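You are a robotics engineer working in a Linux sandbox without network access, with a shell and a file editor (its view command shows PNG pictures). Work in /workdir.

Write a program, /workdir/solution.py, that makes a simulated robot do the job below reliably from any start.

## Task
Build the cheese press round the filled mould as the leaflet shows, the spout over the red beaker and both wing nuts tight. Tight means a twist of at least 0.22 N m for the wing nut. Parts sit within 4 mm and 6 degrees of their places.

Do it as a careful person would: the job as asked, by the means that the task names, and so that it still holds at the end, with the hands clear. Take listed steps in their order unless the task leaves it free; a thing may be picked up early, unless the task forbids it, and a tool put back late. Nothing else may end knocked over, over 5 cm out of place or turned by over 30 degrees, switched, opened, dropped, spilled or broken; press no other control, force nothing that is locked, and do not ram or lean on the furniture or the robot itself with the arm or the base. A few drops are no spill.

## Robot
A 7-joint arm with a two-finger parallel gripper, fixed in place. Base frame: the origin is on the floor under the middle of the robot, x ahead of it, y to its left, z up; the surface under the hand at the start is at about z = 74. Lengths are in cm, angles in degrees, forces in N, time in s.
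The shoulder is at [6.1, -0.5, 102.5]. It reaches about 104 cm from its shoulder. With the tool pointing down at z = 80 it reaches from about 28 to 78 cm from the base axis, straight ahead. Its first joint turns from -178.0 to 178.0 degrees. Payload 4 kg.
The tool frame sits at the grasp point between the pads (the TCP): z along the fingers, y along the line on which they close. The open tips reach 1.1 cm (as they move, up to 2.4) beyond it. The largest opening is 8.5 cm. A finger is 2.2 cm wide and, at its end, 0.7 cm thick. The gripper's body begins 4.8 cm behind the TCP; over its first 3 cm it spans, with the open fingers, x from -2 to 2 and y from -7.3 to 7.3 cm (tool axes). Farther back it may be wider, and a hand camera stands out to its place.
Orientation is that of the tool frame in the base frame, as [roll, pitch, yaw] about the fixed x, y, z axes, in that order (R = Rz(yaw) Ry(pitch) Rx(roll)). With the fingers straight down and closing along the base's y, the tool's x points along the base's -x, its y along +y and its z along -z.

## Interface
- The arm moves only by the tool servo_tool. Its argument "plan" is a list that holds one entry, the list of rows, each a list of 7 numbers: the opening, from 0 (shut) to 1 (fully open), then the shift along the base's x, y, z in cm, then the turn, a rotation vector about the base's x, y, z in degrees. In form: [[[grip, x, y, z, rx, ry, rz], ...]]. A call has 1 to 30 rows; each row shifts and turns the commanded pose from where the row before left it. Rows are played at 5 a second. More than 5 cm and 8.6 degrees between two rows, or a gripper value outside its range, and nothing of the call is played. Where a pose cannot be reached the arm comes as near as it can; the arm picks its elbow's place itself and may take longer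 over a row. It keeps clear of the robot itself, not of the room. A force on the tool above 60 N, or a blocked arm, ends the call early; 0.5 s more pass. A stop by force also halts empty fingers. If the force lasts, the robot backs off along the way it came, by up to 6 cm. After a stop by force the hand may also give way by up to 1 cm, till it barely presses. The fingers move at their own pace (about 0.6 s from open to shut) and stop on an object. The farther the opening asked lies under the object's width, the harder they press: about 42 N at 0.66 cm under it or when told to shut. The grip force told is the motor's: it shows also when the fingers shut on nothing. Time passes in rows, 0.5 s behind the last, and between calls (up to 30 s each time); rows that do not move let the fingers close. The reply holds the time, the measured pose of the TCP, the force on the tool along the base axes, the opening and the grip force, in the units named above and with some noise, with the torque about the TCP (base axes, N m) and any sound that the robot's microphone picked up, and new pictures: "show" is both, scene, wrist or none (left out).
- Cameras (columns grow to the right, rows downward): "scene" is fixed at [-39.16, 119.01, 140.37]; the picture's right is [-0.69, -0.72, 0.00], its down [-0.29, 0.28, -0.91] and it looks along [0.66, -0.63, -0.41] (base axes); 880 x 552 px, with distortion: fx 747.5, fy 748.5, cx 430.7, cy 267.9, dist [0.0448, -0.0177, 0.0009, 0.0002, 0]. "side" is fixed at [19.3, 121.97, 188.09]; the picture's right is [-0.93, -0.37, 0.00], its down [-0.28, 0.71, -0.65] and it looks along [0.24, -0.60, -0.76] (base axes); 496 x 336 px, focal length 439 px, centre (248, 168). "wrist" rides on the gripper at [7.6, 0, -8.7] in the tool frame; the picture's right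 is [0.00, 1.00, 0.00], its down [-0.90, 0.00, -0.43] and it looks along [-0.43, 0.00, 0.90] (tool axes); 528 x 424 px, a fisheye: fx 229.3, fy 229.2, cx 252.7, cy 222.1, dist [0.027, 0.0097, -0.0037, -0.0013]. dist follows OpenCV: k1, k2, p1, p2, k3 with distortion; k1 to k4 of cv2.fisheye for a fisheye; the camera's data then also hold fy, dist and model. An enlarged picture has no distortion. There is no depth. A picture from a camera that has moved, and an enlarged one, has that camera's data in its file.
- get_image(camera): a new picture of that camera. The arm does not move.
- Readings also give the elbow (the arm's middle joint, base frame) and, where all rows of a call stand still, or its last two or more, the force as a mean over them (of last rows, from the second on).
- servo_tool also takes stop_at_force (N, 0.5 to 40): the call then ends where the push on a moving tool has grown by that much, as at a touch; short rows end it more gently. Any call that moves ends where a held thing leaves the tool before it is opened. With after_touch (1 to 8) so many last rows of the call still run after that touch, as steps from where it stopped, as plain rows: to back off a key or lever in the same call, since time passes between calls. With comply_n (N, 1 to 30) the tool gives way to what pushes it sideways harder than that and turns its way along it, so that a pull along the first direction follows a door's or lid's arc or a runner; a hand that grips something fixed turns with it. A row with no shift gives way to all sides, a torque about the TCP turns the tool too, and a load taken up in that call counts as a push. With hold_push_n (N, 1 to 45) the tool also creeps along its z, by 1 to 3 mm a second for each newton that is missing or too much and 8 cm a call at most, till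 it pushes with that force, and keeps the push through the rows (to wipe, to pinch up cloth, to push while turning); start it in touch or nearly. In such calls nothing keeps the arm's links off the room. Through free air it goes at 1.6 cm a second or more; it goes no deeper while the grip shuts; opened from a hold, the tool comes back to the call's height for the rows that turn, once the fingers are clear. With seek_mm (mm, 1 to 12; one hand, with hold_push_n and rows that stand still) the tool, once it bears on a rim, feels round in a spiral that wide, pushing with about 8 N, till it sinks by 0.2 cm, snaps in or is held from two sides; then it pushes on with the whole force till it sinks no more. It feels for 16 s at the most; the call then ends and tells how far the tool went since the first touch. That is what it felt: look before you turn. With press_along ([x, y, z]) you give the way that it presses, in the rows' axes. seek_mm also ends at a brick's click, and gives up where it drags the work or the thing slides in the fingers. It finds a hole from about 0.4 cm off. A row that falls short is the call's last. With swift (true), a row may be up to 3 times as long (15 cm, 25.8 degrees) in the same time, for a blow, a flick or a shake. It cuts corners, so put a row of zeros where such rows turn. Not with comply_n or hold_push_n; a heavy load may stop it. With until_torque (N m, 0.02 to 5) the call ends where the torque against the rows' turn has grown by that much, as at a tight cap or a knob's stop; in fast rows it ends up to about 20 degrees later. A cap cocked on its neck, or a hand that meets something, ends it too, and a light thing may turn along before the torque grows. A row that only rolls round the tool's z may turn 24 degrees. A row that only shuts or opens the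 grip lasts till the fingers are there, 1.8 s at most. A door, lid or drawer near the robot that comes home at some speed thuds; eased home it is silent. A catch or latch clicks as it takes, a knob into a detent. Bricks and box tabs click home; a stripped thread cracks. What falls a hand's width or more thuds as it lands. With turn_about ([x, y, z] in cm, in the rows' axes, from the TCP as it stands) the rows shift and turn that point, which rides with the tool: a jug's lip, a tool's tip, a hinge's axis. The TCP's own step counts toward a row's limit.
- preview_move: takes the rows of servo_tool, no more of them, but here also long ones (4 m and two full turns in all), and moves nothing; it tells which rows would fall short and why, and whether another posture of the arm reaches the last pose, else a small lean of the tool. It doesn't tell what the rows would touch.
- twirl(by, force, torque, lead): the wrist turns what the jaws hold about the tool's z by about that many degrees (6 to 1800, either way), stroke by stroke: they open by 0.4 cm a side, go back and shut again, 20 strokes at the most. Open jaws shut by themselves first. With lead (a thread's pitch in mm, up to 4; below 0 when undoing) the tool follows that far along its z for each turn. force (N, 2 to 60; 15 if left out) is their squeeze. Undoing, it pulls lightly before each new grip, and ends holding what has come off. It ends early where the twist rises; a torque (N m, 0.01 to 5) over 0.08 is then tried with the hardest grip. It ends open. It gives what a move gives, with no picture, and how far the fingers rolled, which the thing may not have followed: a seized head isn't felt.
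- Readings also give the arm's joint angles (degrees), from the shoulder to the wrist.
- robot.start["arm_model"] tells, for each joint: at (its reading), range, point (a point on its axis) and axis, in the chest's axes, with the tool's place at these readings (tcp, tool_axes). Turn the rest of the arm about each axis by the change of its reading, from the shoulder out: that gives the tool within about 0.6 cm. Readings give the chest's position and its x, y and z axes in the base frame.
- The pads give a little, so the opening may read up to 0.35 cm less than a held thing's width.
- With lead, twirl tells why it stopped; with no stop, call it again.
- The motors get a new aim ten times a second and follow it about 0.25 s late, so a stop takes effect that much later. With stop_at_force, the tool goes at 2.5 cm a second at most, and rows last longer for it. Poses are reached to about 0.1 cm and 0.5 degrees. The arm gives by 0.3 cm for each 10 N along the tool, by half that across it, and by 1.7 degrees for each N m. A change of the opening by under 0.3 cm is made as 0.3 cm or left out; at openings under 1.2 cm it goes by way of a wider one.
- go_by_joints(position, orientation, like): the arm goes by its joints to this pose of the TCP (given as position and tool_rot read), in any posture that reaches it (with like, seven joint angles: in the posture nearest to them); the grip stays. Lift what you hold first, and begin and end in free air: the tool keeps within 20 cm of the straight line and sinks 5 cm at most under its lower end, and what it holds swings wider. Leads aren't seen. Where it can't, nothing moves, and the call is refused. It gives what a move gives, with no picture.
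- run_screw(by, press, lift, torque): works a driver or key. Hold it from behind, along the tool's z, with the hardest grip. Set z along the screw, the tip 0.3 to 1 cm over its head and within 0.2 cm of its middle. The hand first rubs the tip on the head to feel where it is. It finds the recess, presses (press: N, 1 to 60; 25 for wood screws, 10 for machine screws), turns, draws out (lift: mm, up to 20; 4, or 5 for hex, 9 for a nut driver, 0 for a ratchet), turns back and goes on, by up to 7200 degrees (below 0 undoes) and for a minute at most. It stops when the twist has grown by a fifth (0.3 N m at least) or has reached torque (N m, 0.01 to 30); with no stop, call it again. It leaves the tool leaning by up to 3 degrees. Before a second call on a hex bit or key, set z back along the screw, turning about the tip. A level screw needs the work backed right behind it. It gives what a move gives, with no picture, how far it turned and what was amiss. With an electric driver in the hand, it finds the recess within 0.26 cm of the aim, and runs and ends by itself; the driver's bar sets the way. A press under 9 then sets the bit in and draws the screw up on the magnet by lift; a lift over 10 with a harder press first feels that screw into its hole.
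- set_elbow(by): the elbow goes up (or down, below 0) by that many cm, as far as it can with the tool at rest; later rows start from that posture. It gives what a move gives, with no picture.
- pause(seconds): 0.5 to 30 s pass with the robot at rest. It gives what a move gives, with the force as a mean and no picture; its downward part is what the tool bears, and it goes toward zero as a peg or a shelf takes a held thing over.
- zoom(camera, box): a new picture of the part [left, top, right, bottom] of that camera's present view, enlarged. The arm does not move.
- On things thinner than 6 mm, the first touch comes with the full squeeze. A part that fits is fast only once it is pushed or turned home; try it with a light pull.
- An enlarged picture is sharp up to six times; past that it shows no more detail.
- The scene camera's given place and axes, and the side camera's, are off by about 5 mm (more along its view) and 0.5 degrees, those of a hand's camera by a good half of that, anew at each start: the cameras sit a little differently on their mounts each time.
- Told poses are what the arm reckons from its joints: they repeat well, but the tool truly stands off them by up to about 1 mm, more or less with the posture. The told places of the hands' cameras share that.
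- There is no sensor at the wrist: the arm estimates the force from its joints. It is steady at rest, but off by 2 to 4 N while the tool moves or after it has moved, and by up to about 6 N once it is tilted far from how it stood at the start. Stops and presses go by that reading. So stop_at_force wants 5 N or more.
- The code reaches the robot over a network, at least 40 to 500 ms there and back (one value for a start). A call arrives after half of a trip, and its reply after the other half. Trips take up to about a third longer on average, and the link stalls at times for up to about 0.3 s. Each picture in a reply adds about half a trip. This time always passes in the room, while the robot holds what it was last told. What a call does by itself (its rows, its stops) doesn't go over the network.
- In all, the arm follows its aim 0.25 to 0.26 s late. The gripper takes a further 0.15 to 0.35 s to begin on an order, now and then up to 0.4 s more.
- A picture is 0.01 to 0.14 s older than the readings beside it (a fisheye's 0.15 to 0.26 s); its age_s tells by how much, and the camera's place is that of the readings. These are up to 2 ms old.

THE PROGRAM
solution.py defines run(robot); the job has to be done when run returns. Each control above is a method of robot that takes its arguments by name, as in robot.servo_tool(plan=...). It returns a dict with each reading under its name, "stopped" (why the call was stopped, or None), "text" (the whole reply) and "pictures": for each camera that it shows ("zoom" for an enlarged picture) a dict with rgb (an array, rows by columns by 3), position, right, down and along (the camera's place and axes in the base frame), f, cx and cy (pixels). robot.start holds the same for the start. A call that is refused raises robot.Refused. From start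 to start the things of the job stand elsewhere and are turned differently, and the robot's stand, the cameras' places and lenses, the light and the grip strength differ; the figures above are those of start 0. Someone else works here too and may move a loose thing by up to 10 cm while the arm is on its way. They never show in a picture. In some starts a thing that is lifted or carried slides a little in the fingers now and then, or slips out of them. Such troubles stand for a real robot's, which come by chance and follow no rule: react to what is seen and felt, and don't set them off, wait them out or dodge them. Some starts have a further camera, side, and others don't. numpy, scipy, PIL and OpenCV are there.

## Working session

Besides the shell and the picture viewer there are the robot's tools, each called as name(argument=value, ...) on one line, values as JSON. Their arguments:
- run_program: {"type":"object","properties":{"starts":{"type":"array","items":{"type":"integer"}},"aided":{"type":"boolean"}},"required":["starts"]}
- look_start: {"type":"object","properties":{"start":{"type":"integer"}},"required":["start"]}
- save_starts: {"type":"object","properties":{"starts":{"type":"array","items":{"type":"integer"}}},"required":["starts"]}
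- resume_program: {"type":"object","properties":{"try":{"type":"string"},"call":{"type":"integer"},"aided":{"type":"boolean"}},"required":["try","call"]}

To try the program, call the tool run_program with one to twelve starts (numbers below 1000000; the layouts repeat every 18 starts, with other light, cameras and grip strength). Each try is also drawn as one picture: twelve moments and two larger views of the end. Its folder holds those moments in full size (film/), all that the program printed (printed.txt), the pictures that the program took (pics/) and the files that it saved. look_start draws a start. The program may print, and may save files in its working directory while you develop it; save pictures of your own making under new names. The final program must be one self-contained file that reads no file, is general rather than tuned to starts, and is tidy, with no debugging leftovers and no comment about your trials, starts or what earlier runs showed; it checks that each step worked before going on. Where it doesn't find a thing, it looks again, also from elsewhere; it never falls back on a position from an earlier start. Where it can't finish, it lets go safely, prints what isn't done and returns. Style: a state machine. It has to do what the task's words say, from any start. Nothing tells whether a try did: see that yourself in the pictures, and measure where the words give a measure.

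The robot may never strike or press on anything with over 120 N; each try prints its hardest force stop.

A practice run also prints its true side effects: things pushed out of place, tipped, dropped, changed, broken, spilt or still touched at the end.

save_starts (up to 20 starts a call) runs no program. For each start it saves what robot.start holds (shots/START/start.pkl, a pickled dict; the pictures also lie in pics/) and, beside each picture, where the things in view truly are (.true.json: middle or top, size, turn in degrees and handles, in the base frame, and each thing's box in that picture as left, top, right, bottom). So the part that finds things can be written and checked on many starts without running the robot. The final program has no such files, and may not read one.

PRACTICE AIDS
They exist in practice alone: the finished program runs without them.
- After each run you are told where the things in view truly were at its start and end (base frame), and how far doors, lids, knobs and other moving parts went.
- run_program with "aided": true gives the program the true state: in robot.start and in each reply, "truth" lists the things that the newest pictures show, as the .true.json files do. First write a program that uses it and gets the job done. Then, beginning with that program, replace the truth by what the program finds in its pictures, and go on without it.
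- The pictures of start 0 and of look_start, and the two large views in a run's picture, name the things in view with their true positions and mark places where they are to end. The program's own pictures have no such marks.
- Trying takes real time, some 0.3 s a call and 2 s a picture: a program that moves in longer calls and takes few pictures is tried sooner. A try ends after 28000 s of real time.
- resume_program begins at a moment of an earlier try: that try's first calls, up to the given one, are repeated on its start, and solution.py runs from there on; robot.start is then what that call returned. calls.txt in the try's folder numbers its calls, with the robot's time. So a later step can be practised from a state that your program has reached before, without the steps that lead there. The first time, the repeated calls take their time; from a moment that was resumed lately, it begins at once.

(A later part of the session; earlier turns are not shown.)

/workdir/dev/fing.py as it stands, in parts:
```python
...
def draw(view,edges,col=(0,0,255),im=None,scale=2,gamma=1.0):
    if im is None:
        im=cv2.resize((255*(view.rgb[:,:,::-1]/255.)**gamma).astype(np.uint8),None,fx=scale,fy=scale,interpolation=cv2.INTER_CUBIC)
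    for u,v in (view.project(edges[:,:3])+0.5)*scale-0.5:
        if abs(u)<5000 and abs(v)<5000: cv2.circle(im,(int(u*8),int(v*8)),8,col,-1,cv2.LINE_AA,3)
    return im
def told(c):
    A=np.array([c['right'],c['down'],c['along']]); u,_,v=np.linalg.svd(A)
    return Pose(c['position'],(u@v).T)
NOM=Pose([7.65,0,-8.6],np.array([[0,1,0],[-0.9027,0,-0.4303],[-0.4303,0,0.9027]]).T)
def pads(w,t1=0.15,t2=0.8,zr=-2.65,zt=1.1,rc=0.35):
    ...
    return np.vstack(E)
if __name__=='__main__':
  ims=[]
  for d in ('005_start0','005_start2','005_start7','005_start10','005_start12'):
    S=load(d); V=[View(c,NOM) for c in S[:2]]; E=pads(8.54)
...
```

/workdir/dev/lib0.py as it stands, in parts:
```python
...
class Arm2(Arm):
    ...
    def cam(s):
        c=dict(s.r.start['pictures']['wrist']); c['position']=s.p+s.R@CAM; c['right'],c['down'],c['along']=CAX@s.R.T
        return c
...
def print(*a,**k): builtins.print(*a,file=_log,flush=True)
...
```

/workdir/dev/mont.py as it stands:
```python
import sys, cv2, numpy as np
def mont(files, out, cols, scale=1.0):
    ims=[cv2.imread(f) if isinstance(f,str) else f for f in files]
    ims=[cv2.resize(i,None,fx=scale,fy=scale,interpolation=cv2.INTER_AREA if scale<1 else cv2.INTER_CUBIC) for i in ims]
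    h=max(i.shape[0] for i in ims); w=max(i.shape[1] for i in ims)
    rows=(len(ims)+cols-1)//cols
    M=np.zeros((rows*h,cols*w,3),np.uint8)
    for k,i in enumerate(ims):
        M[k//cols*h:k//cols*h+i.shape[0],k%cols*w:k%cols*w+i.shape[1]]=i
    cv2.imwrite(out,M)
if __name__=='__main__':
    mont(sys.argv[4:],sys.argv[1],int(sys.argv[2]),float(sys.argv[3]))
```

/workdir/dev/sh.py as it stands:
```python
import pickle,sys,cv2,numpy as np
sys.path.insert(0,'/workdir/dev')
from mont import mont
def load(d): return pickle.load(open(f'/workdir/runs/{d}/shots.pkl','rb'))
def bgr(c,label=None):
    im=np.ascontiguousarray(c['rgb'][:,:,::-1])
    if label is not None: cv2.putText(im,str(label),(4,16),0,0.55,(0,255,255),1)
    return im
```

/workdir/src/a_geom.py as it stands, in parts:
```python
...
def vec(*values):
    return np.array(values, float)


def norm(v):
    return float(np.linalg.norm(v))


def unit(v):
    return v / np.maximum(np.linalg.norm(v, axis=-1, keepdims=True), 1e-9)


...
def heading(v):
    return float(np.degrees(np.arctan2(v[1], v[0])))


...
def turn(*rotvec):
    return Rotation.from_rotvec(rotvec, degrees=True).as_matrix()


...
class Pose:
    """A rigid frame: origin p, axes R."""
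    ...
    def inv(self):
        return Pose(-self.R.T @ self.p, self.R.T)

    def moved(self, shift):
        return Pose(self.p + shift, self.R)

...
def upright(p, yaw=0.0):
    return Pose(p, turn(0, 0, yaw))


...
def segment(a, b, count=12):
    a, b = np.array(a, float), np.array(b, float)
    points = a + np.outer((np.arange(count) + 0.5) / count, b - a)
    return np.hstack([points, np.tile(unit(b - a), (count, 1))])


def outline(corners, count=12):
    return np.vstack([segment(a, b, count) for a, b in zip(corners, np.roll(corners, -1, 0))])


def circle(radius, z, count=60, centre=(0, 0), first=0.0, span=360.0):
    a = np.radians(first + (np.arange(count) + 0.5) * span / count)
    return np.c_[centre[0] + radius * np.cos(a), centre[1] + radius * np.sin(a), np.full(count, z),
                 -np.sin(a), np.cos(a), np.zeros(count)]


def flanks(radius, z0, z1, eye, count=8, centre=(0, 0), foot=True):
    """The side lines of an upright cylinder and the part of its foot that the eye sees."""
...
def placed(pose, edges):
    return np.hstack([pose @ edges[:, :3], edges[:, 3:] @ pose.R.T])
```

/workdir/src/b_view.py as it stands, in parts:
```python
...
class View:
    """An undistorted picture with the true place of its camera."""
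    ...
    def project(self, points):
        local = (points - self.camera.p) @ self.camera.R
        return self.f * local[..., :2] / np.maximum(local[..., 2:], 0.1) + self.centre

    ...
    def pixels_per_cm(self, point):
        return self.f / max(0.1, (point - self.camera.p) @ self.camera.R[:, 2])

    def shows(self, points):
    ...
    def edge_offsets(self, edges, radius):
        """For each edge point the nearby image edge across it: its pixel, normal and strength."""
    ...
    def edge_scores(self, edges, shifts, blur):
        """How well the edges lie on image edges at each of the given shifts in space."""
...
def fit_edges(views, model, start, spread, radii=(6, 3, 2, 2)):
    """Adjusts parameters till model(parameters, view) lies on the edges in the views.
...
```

View /workdir/v/a.png

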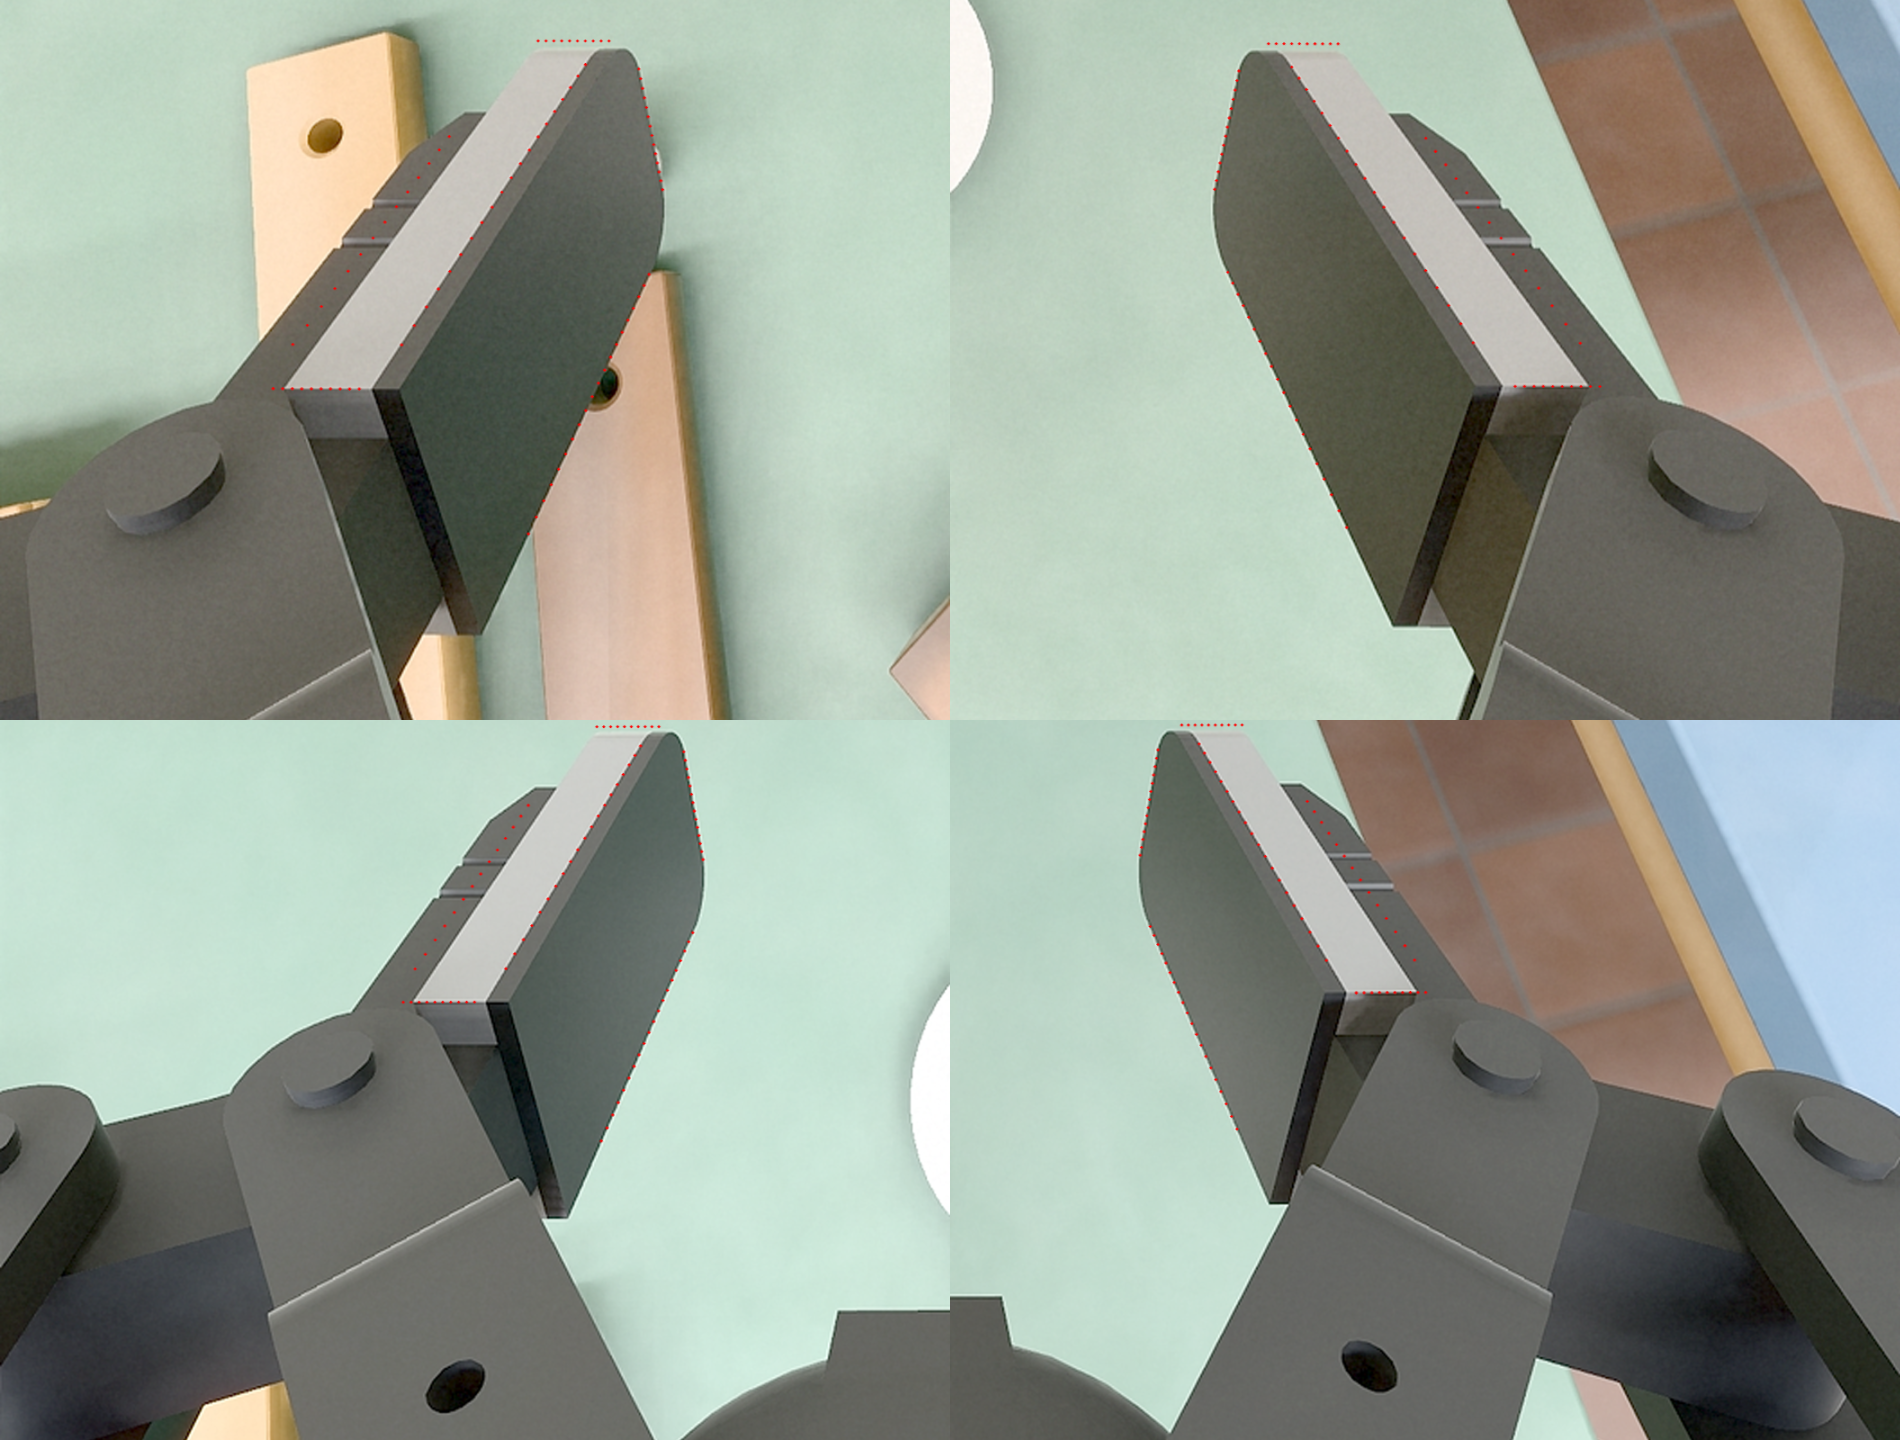

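```bash
cd /workdir; cat > dev/fing2.py <<'E'
exec(open('/workdir/dev/fing.py').read().split("if __name__")[0])
D=('005_start0','005_start2','005_start7','005_start10','005_start12')
V=[];x0=[]
init={'005_start0':[0.488,0.041,-0.556],'005_start2':[-.15,-.177,.447],'005_start7':[.05,.157,-.181],'005_start10':[.16,.082,.058],'005_start12':[-.111,-.117,.938]}
for k,d in enumerate(D):
    for c in load(d)[:2]:
        v=View(c,NOM); v.k=k; V.append(v)
    x0+=init[d]+[0,0,0]
dims=[0.15,0.65,-2.65,0.5]
def model(x,v):
    def m(y):
        return placed(Pose(y[4+6*v.k:7+6*v.k],turn(*y[7+6*v.k:10+6*v.k])),pads(8.54,y[0],y[1],y[2],1.1,y[3]))
    return m
x,sup=fit_edges(V,model,np.r_[dims,x0],np.r_[[1]*4,[1,1,1,.5,.5,.5]*5],(8,5,3,2,2))
print(x[:4],sup)
for k,d in enumerate(D):
    y=x[4+6*k:10+6*k]; cam=Pose(y[:3],turn(*y[3:])).inv()@NOM; print(d,y,cam.p,cam.R[:,2],cam.R[:,0])
    for v in V[2*k:2*k+2]:
        E=model(x,v)(x); E=E[v.shows(E[:,:3])]; px,n,s=v.edge_offsets(E,2); r=((v.project(E[:,:3])-px)*n).sum(1)
        print('    ',[f'{np.median(a):.2f}' for a in np.split(r,[20,34,44,64,78])], np.std(r).round(2))
E
python3 dev/fing2.py
```

```text
[ 0.155  0.662 -2.657  0.526] 0.9920454545454546
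005_start0 [ 0.481  0.039 -0.551 -0.21  -0.073 -0.014] [ 7.159 -0.007 -8.058] [-0.429 -0.003  0.903] [-0.     1.     0.004]
     ['0.11', '-0.07', '-0.12', '-0.12', '0.00', '0.19'] 0.22
     ['-0.14', '0.03', '-0.09', '0.13', '0.05', '0.15'] 0.18
005_start2 [-0.153 -0.177  0.451  0.002  0.034  0.152] [ 7.809  0.156 -9.047] [-0.431  0.001  0.902] [ 0.003  1.    -0.   ]
     ['-0.37', '0.10', '-0.08', '0.26', '0.10', '0.06'] 0.29
     ['0.33', '-0.16', '-0.27', '-0.33', '0.13', '0.05'] 0.38
005_start7 [ 0.046  0.158 -0.172 -0.09   0.025  0.055] [ 7.608 -0.152 -8.425] [-0.431 -0.001  0.903] [0.001 1.    0.002]
     ['-0.02', '-0.06', '-0.04', '-0.02', '0.10', '-0.11'] 0.18
     ['0.04', '0.00', '0.01', '0.02', '-0.16', '0.12'] 0.15
005_start10 [ 0.154  0.08   0.062  0.019 -0.037 -0.282] [ 7.491 -0.046 -8.667] [-0.43  -0.002  0.903] [-0.005  1.    -0.   ]
     ['-0.04', '0.03', '-0.04', '0.08', '-0.06', '0.37'] 0.2
     ['0.02', '-0.01', '-0.04', '0.01', '0.00', '0.25'] 0.15
005_start12 [-0.118 -0.115  0.942  0.303 -0.     0.03 ] [ 7.768  0.061 -9.543] [-0.43   0.005  0.903] [ 0.001  1.    -0.005]
     ['0.16', '-0.06', '-0.03', '-0.07', '-0.08', '0.26'] 0.22
     ['-0.20', '0.08', '-0.11', '0.09', '0.09', '-0.11'] 0.27
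```

```bash
cd /workdir; cat > dev/fing3.py <<'E'
exec(open('/workdir/dev/fing.py').read().split("if __name__")[0])
init={'005_start0':[0.488,0.041,-0.556],'005_start2':[-.15,-.177,.447],'005_start7':[.05,.157,-.181],'005_start10':[.16,.082,.058],'005_start12':[-.111,-.117,.938]}
E=pads(8.54,0.155,0.662,-2.657,1.1,0.526)
for d in init:
  S=load(d); V=[View(c,NOM) for c in S[:2]]
  for mode in ('f','toe','w'):
    def model(x,v):
        def m(y):
            e=E.copy()
            if mode=='toe': e[:,1]+=np.sign(e[:,1])*np.radians(y[6])*(e[:,2]+3)
            if mode=='w': e[:,1]+=np.sign(e[:,1])*y[6]/10
            e=placed(Pose(y[:3],turn(*y[3:6])),e)
            if mode=='f':
                l=NOM.inv()@e[:,:3]; l[:,:2]*=1+y[6]/100; e[:,:3]=NOM@l
            return e
        return m
    x,sup=fit_edges(V,model,np.r_[init[d],0,0,0,0],vec(1,1,1,.5,.5,.5,3),(8,5,3,2,2))
    rr=[]
    for v in V:
        e=model(x,v)(x); e=e[v.shows(e[:,:3])]; px,n,s=v.edge_offsets(e,2); rr+=list(((v.project(e[:,:3])-px)*n).sum(1))
    cam=Pose(x[:3],turn(*x[3:6])).inv()@NOM
    print(d,mode,x,np.median(np.abs(rr)).round(3),cam.p,S[0]['width'])
E
python3 dev/fing3.py
```

```text
005_start0 f [ 0.483  0.038 -0.557 -0.209 -0.087 -0.015 -0.065] 0.104 [ 7.154 -0.007 -8.054] 8.53
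005_start0 toe [ 0.482  0.038 -0.552 -0.21  -0.081 -0.016 -0.017] 0.102 [ 7.157 -0.007 -8.058] 8.53
005_start0 w [ 0.486  0.038 -0.558 -0.21  -0.109 -0.016 -0.038] 0.089 [ 7.149 -0.007 -8.056] 8.53
005_start2 f [-0.161 -0.177  0.469 -0.008  0.058  0.141  0.19 ] 0.255 [ 7.821  0.159 -9.061] 8.53
005_start2 toe [-0.155 -0.177  0.454 -0.003  0.047  0.147  0.035] 0.256 [ 7.813  0.157 -9.048] 8.53
005_start2 w [-0.168 -0.177  0.47  -0.017  0.103  0.131  0.097] 0.218 [ 7.834  0.162 -9.056] 8.53
005_start7 f [ 0.042  0.158 -0.164 -0.089  0.038  0.057  0.09 ] 0.058 [ 7.613 -0.152 -8.431] 8.52
005_start7 toe [ 0.045  0.158 -0.171 -0.092  0.03   0.054  0.018] 0.062 [ 7.61  -0.151 -8.426] 8.52
005_start7 w [ 0.044  0.158 -0.171 -0.09   0.032  0.056  0.008] 0.055 [ 7.61  -0.152 -8.425] 8.52
005_start10 f [ 0.155  0.08   0.061  0.02  -0.039 -0.281 -0.013] 0.049 [ 7.49  -0.046 -8.666] 8.52
005_start10 toe [ 0.154  0.08   0.062  0.02  -0.037 -0.282 -0.004] 0.047 [ 7.49  -0.046 -8.667] 8.52
005_start10 w [ 0.153  0.08   0.064  0.02  -0.032 -0.281  0.007] 0.048 [ 7.492 -0.046 -8.668] 8.52
005_start12 f [-0.113 -0.115  0.933  0.307 -0.017  0.03  -0.094] 0.103 [ 7.761  0.06  -9.535] 8.52
005_start12 toe [-0.117 -0.115  0.941  0.308 -0.008  0.03  -0.016] 0.103 [ 7.766  0.06  -9.542] 8.52
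005_start12 w [-0.114 -0.115  0.936  0.306 -0.025  0.029 -0.029] 0.099 [ 7.76   0.061 -9.54 ] 8.52
```

```bash
cd /workdir; python3 - <<'E'
import sys; sys.path.insert(0,'dev')
from sh import *
S=load('005_start10')
ims=[bgr(c,c['tag']) for c in S if c['camera']=='scene' and c['tag'] in ('cheese press base','gauge rod','spring cup','press spring','thick washer','pusher block')]
mont(ims,'v/a.png',2,1)
E
```

```text
(no output)
```

View /workdir/v/a.png

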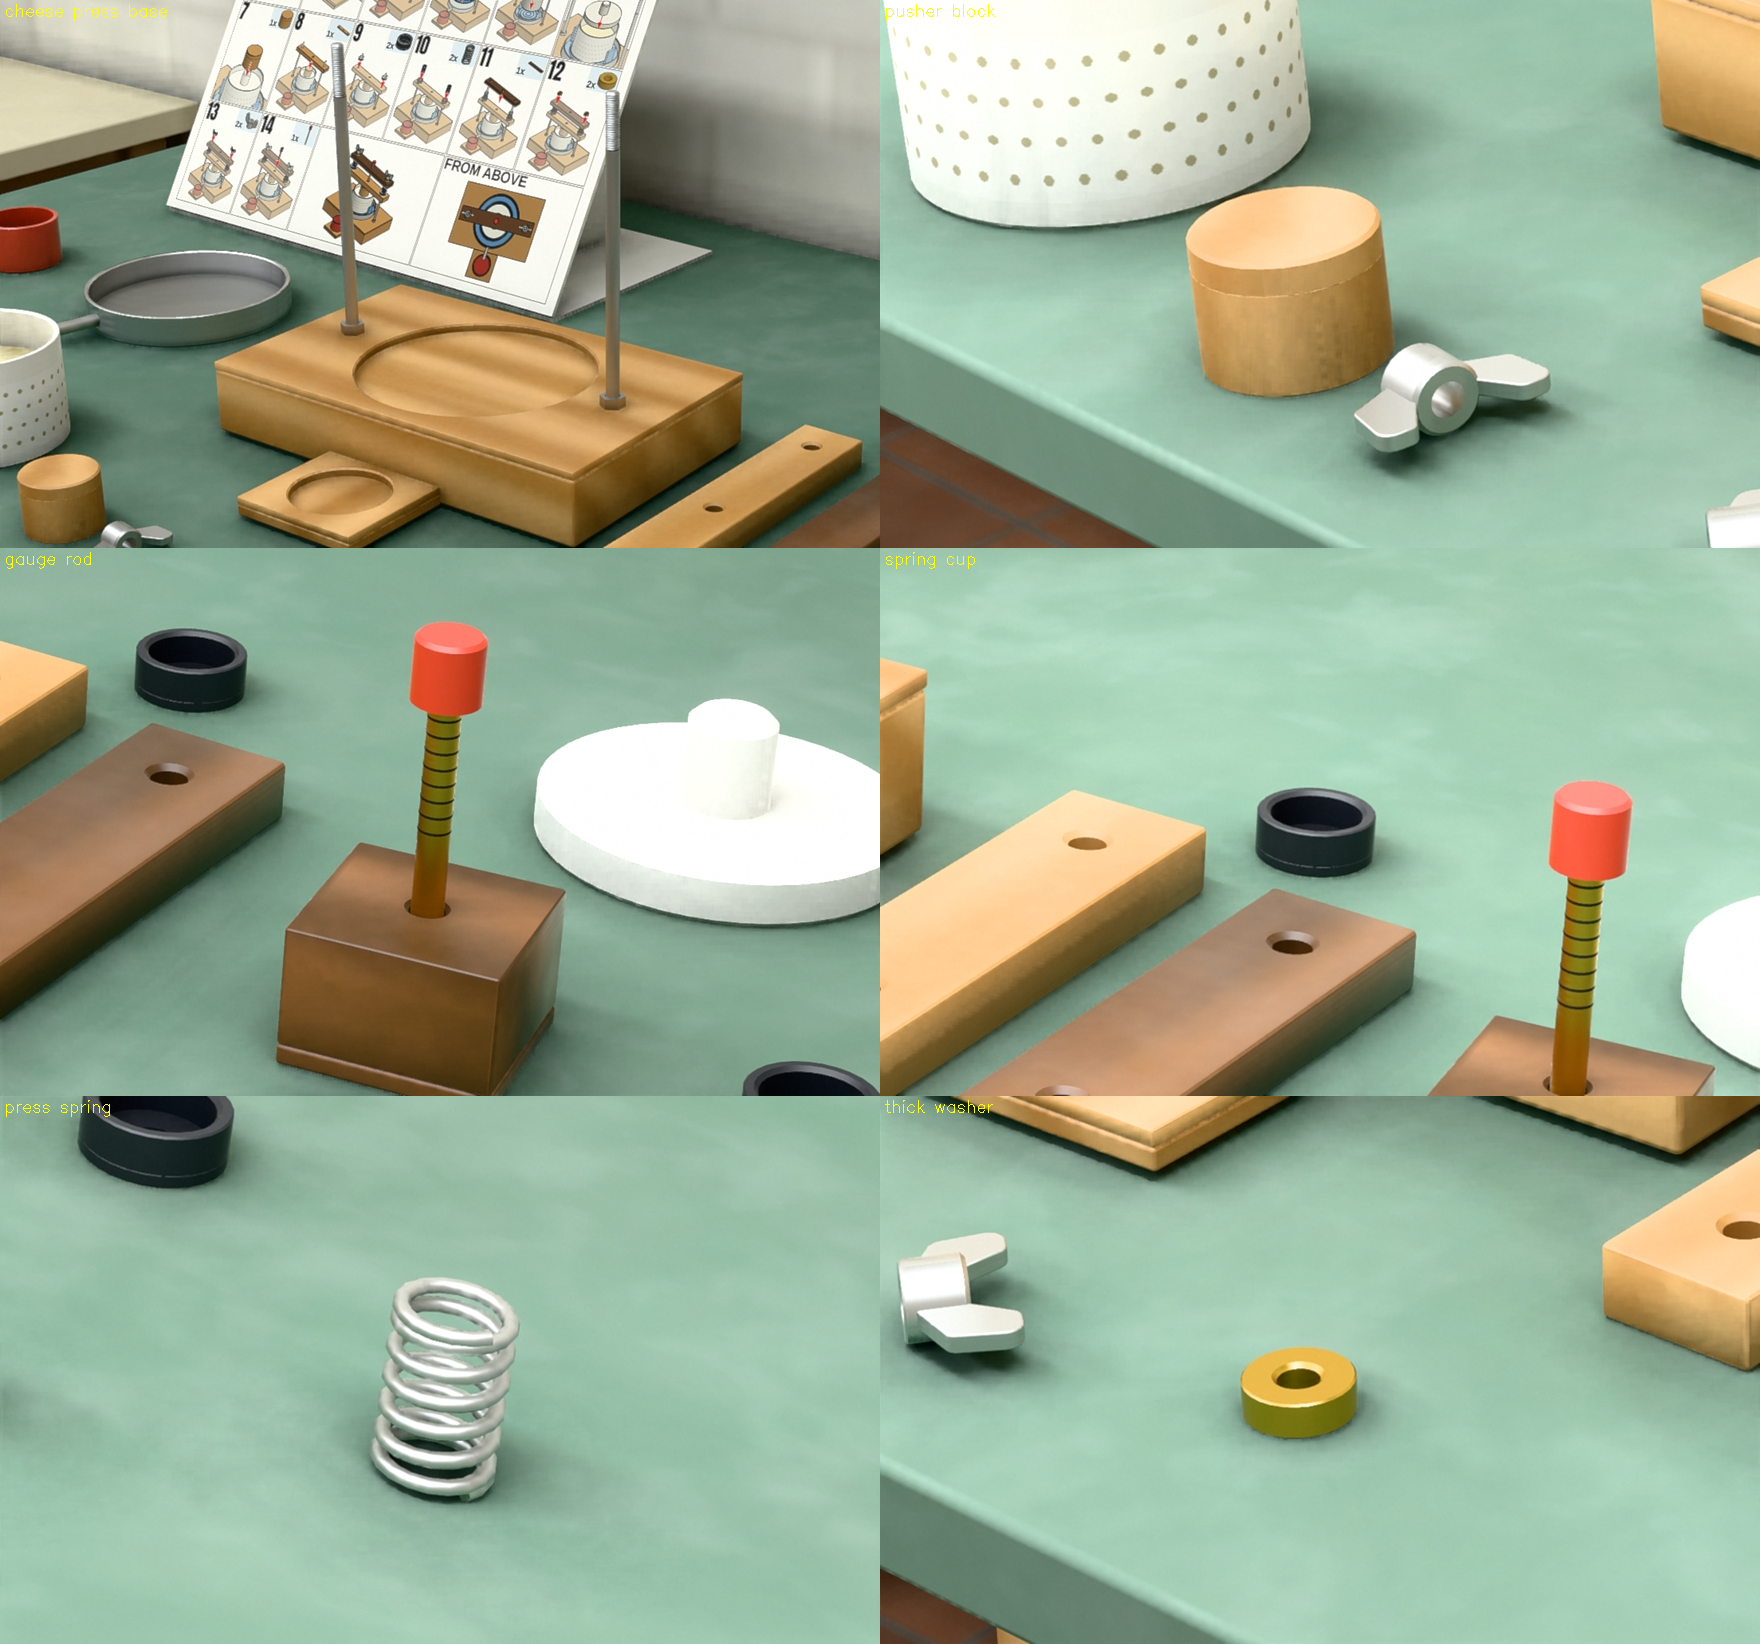

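```bash
cd /workdir; cat > dev/meas.py <<'E'
exec(open('/workdir/dev/fing.py').read().split("if __name__")[0])
import json,glob
PADS=pads(8.54,0.155,0.662,-2.657,1.1,0.526)
def truth(s):
    T={}
    for f in glob.glob(f'/workdir/shots/{s}/pics/*.true.json'):
        for t in json.load(open(f))['things']:
            l=T.setdefault(t['name'],[])
            if not any(u['centre']==t['centre'] for u in l): l.append(t)
    return T
def boxes(w):
    e=np.sqrt(5.75**2-(w/2-0.57)**2)-4.4; B=[((-4,-8,-14),(2.1,8,-4.7))]
    for s in(-1,1):
        for x,y0,y1,z0,z1 in((1.2,w/2-.05,w/2+1.5,-2.8+e,1.2+e),(2.1,w/2+.1,w/2+4.5,-7,-2.4+e)):
            B.append(((-x,min(s*y0,s*y1),z0),(x,max(s*y0,s*y1),z1)))
    return B
def views(run):
    S=load(run); V=[View(c,NOM) for c in S[:2]]
    g=np.stack(np.meshgrid(np.arange(-.6,.61,.05),np.arange(-.6,.61,.05),np.arange(-1.6,1.61,.1),indexing='ij'),-1).reshape(-1,3)@NOM.R.T
    t=g[sum(v.edge_scores(PADS[v.shows(PADS[:,:3])],g,3) for v in V).argmax()]
    x,sup=fit_edges(V,lambda x,v:lambda y: placed(Pose(y[:3],turn(*y[3:])),PADS),np.r_[t,0,0,0],vec(1,1,1,.3,.3,.3),(8,5,3,2))
    mount=Pose(x[:3],turn(*x[3:])).inv()@NOM
    W=[c for c in S if c['camera']=='wrist']
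    tm=[Pose(c['p'],c['R']).inv()@told(c) for c in W]
    tm=Pose(np.median([t.p for t in tm],0),Rotation.from_matrix([t.R for t in tm]).mean().as_matrix())
    out=[]
    for c in S:
        if c.get('model'): continue
        if c['camera']=='wrist':
            tool=told(c)@tm.inv(); v=View(c,tool@mount,(tool,boxes(c['width'])))
        else: v=View(c,told(c))
        v.tag=c['tag']; v.kind=c['camera']; out.append(v)
    return out
def crop(v,E,im,m=30,size=600):
    px=(v.project(E[:,:3]))*2; lo=np.maximum(px.min(0)-m,0).astype(int); hi=np.minimum(px.max(0)+m,v.size*2).astype(int)
    c=im[lo[1]:hi[1],lo[0]:hi[0]]; s=size/max(c.shape[:2]); return cv2.resize(c,None,fx=s,fy=s,interpolation=cv2.INTER_CUBIC)
E
cat > dev/m1.py <<'E'
exec(open('/workdir/dev/meas.py').read())
def rect(x0,x1,y0,y1,z,n=20): return outline(np.array([(x0,y0,z),(x1,y0,z),(x1,y1,z),(x0,y1,z)]),n)
names='L W0 W1 H Rr ty tw ty0 th Rb S top rr'.split()
def base(d,eye):
    L,W0,W1,H,Rr,ty,tw,ty0,th,Rb,S,top,rr=d
    E=[rect(-L,L,W0,W1,H),circle(Rr,H,80),circle(Rb,th,40,(0,ty)),rect(-tw,tw,ty0,W0,th,8)[[*range(16),*range(24,32)]]]
    for s in(-1,1):
        E+=[flanks(rr,H+2,top-0.3,eye,16,(s*S,0),False)]
    return np.vstack(E)
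ims=[]
for s in (0,10,7,2):
    V=[v for v in views(f'005_start{s}') if v.kind=='wrist' and v.tag in('cal','surveyL','surveyR','cheese press base')]
    t=truth(s)['cheese press base'][0]; P=upright([*t['centre'][:2],74],t['yaw']); P=P@Pose([0,3.75,0])
    d0=[13.5,-8.5,8.5,4.2,7.3,-12,3.75,-16,1.2,2.9,10,23.1,.4]
    def model(x,v):
        eye=upright(x[:3],x[3]).inv()@v.camera.p
        return lambda y: placed(upright(y[:3],y[3]),base(y[4:],eye))
    x,sup=fit_edges(V,model,np.r_[P.p,P.yaw,d0],np.r_[1,1,0.001,1,[1]*13],(12,10,8,5,3,2,2))
    print(s,P.p,x[:4],sup,dict(zip(names,x[4:].round(2).tolist())))
    if s==10: ims=[crop(v,model(x,v)(x),draw(v,model(x,v)(x)),size=900) for v in V if v.tag=='cheese press base' or v is V[5]]
mont(ims,'v/a.png',2)
E
python3 dev/m1.py
```

```text
0 [64.45 25.   74.  ] [ 64.491  25.122  74.    -89.939] 0.9280976386309366 {'L': 13.52, 'W0': -8.5, 'W1': 8.56, 'H': 4.67, 'Rr': 7.35, 'ty': -12.12, 'tw': 4.2, 'ty0': -16.01, 'th': 1.32, 'Rb': 2.96, 'S': 10.04, 'top': 23.09, 'rr': 0.39}
10 [64.645 18.796 74.   ] [ 64.636  18.87   74.    -87.42 ] 0.7731407169609417 {'L': 13.51, 'W0': -8.45, 'W1': 8.54, 'H': 4.8, 'Rr': 7.32, 'ty': -12.06, 'tw': 4.2, 'ty0': -15.97, 'th': 1.32, 'Rb': 2.95, 'S': 10.0, 'top': 23.1, 'rr': 0.38}
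7 [66.648 19.369 74.   ] [ 66.545  19.406  74.    -92.058] 0.8039163799947076 {'L': 13.52, 'W0': -8.51, 'W1': 8.54, 'H': 4.67, 'Rr': 7.35, 'ty': -12.11, 'tw': 4.2, 'ty0': -16.06, 'th': 1.32, 'Rb': 2.96, 'S': 9.98, 'top': 23.1, 'rr': 0.39}
2 [69.057 15.878 74.   ] [  69.017   15.816   74.    -173.273] 0.752638036809816 {'L': 13.55, 'W0': -8.53, 'W1': 8.55, 'H': 4.69, 'Rr': 7.35, 'ty': -12.13, 'tw': 4.24, 'ty0': -16.08, 'th': 1.21, 'Rb': 2.96, 'S': 10.02, 'top': 23.1, 'rr': 0.38}
```

View /workdir/v/a.png

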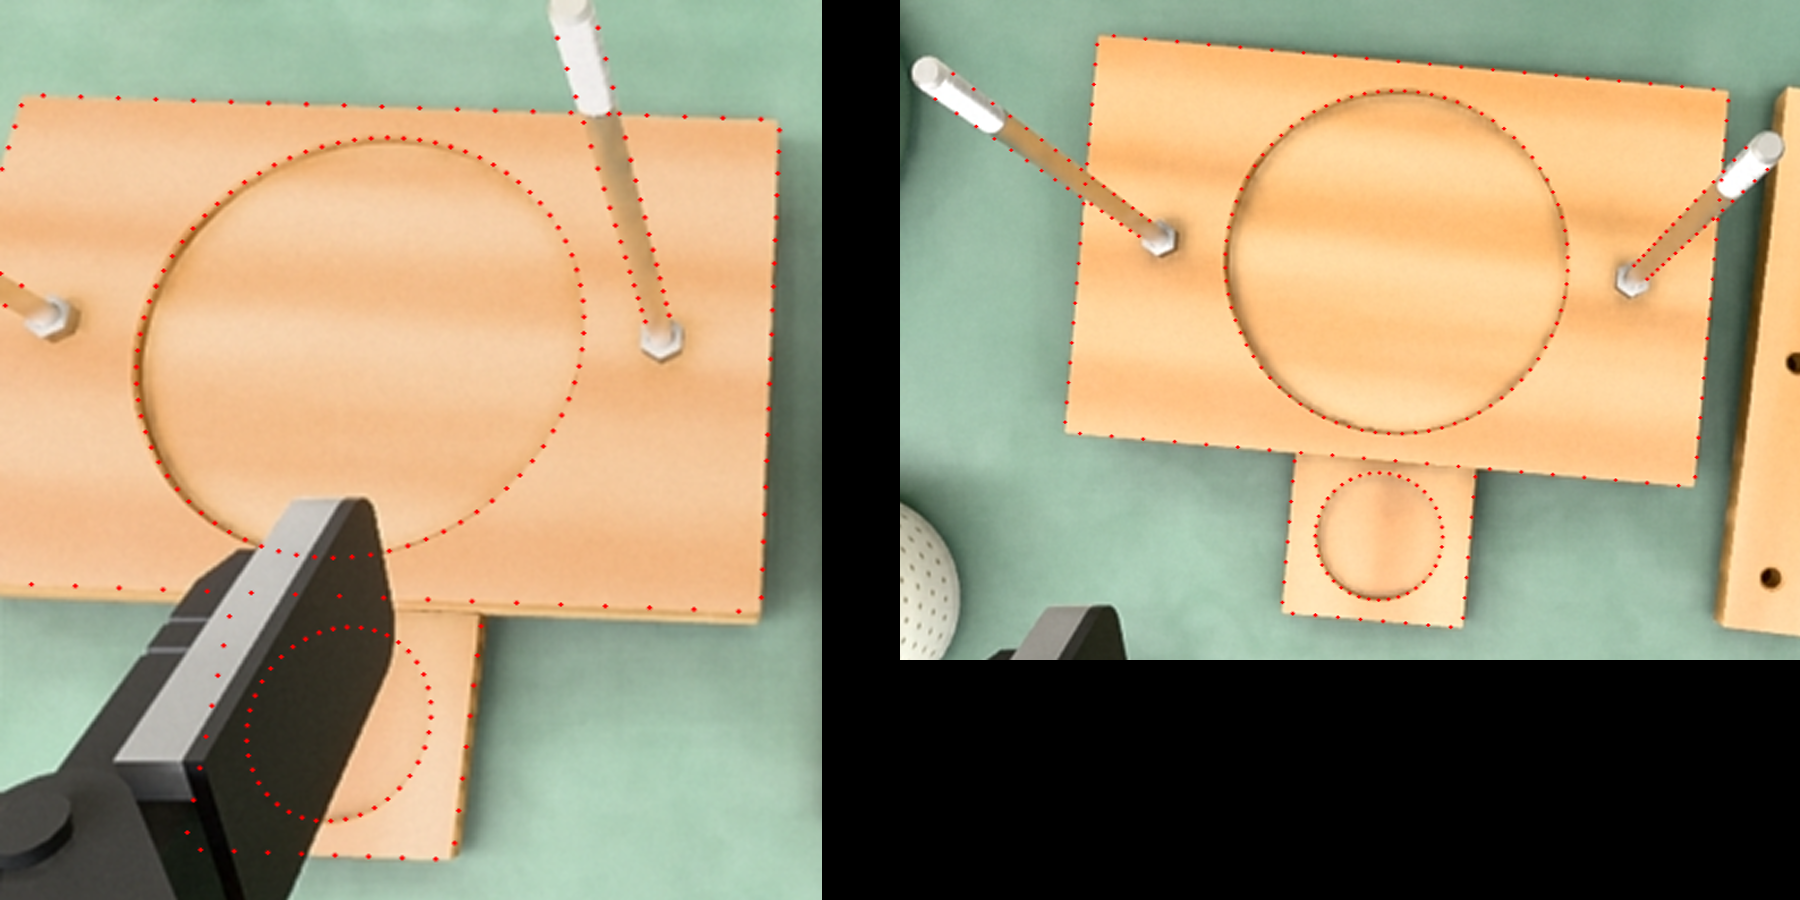

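```bash
cd /workdir; cat > dev/m2.py <<'E'
exec(open('/workdir/dev/meas.py').read())
ALL={s:views(f'005_start{s}') for s in (0,2,7,10,12)}
def rect(x0,x1,y0,y1,z,n=20): return outline(np.array([(x0,y0,z),(x1,y0,z),(x1,y1,z),(x0,y1,z)]),n)
def far(r,z,eye,span=120): return circle(r,z,24,(0,0),heading(eye)+180-span/2,span)
def near(r,z,eye,span=120): return circle(r,z,24,(0,0),heading(eye)-span/2,span)
def spout(d,eye):
    y0,y1,z,r=d; a=vec(0,-y0,z); b=vec(0,-y1,z); n=unit(np.cross(b-a,eye-a))*r
    return np.vstack([segment(a+n,b+n),segment(a-n,b-n)])
def tab(s,r0,r1,h,z):
    return np.vstack([rect(s*r0,s*r1,-h,h,z,6)])
M={
'whey beaker':(dict(ri=2.55,fl=0.3),lambda d,e:[circle(2.8,3.6),circle(d[0],3.6),flanks(2.8,0,3.6,e)],(0,0)),
'whey pan':(dict(ri=7.0,fl=0.25,z=1.2,r=.4),lambda d,e:[circle(7.2,2.2),circle(d[0],2.2),flanks(7.2,0,2.2,e),far(d[0],d[1],e),spout((7.6,10.4,d[2],d[3]),e)],(0,1.7)),
'draining plate':(dict(h=0.6,ro=5.4,ri=5.15,hr=1.1,t0=5.75,t1=6.2,tw=1.3),lambda d,e:[circle(6.75,d[0]),flanks(6.75,0,d[0],e),circle(d[1],d[3]),circle(d[2],d[3]),tab(1,*d[4:7],4.2),tab(-1,*d[4:7],4.2)],(0,0)),
'filled cheese mould':(dict(ri=4.7,hc=4.2),lambda d,e:[circle(5,6.6),circle(d[0],6.6),flanks(5,0,6.6,e),far(d[0],d[1],e)],(0,0)),
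'cheese follower':(dict(h=1.0,rk=1.0),lambda d,e:[circle(4.6,d[0]),flanks(4.6,0,d[0],e),circle(d[1]-.1,3.6),flanks(d[1],d[0],3.5,e)],(0,0)),
'spring cup':(dict(ri=1.25,rh=0.45,fl=0.2),lambda d,e:[circle(1.5,1.2),circle(d[0],1.2),flanks(1.5,0,1.2,e)]+([circle(d[1],d[2],24)] if e[2]>3*norm(e[:2]) else []),(0,0)),
'thick washer':(dict(rc=0.55,rh=0.45,zc=0.7),lambda d,e:[circle(1.2,0.8),flanks(1.2,0,0.8,e),circle(d[0],0.8,30),far(d[1],d[2],e,200)],(0,0)),
'top bar':(dict(s=10,rc=0.6),lambda d,e:[rect(-12.5,12.5,-2,2,1.6)]+[circle(d[1],1.6,20,(k*d[0],0)) for k in(-1,0,1)],(0,0)),
'gauge rod':(dict(z=8.7,r=.35,a=2.3,h=3.6),lambda d,e:[circle(.75,10.3,30),flanks(.8,d[0],10.2,e),flanks(d[1],d[3]+1,d[0]-1,e,8,(0,0),False),rect(-d[2],d[2],-d[2],d[2],d[3])],(0,0)),
}
ims=[]
for name,(d0,fn,off) in M.items():
    V=[];x0=[];P0=[]
    for s,VS in ALL.items():
        for v in VS:
            if v.tag!=name: continue
            ts=truth(s)[name]; t=min(ts,key=lambda t:norm(v.project(vec(*t['centre']))-v.size/2))
            P=upright([*t['centre'][:2],74],t['yaw'])@Pose([*off,0])
            E=placed(P,np.vstack(fn(list(d0.values()),P.inv()@v.camera.p)))
            if v.shows(E[:,:3]).mean()<0.9: continue
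            rg=1.8 if v.kind=='scene' else 0.3
            a=np.arange(-rg,rg,0.04); g=np.stack(np.meshgrid(a,a),-1).reshape(-1,2)@v.camera.R[:,:2].T
            sc=v.edge_scores(E,g,1.5); P=P.moved(g[sc.argmax()])
            if sc.max()<0.25: continue
            v.k=len(V); V.append(v); P0.append(P)
    n=len(d0)
    def model(x,v):
        P=P0[v.k]; eye=P.inv()@v.camera.p
        return lambda y: placed(P.moved(v.camera.R@y[n+3*v.k:n+3+3*v.k]),np.vstack(fn(y[:n],eye)))
    x,sup=fit_edges(V,model,np.r_[list(d0.values()),np.zeros(3*len(V))],np.r_[[1]*n,[.3,.3,.5]*len(V)],(8,6,4,3,2,2))
    print(name,len(V),round(sup,2),dict(zip(d0,x[:n].round(3).tolist())))
    for kind in('wrist','scene'):
        vs=[v for v in V if v.kind==kind]
        if vs: v=max(vs,key=lambda v:v.pixels_per_cm(P0[v.k].p)); ims.append(crop(v,model(x,v)(x),draw(v,model(x,v)(x)),size=400))
mont(ims,'v/a.png',5)
E
python3 dev/m2.py
```

```text
whey beaker 10 0.91 {'ri': 2.487, 'fl': 0.3}
whey pan 10 0.76 {'ri': 7.198, 'fl': 0.235, 'z': 1.305, 'r': 0.345}
draining plate 5 0.59 {'h': 0.75, 'ro': 5.303, 'ri': 5.098, 'hr': 1.174, 't0': 5.851, 't1': 6.332, 'tw': 1.183}
filled cheese mould 10 0.8 {'ri': 4.682, 'hc': 4.25}
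cheese follower 10 0.64 {'h': 1.217, 'rk': 1.101}
spring cup 15 0.86 {'ri': 1.272, 'rh': 0.442, 'fl': 0.16}
thick washer 15 0.9 {'rc': 0.554, 'rh': 0.456, 'zc': 0.72}
top bar 10 0.88 {'s': 10.015, 'rc': 0.449}
gauge rod 10 0.85 {'z': 8.714, 'r': 0.366, 'a': 2.486, 'h': 3.446}
```

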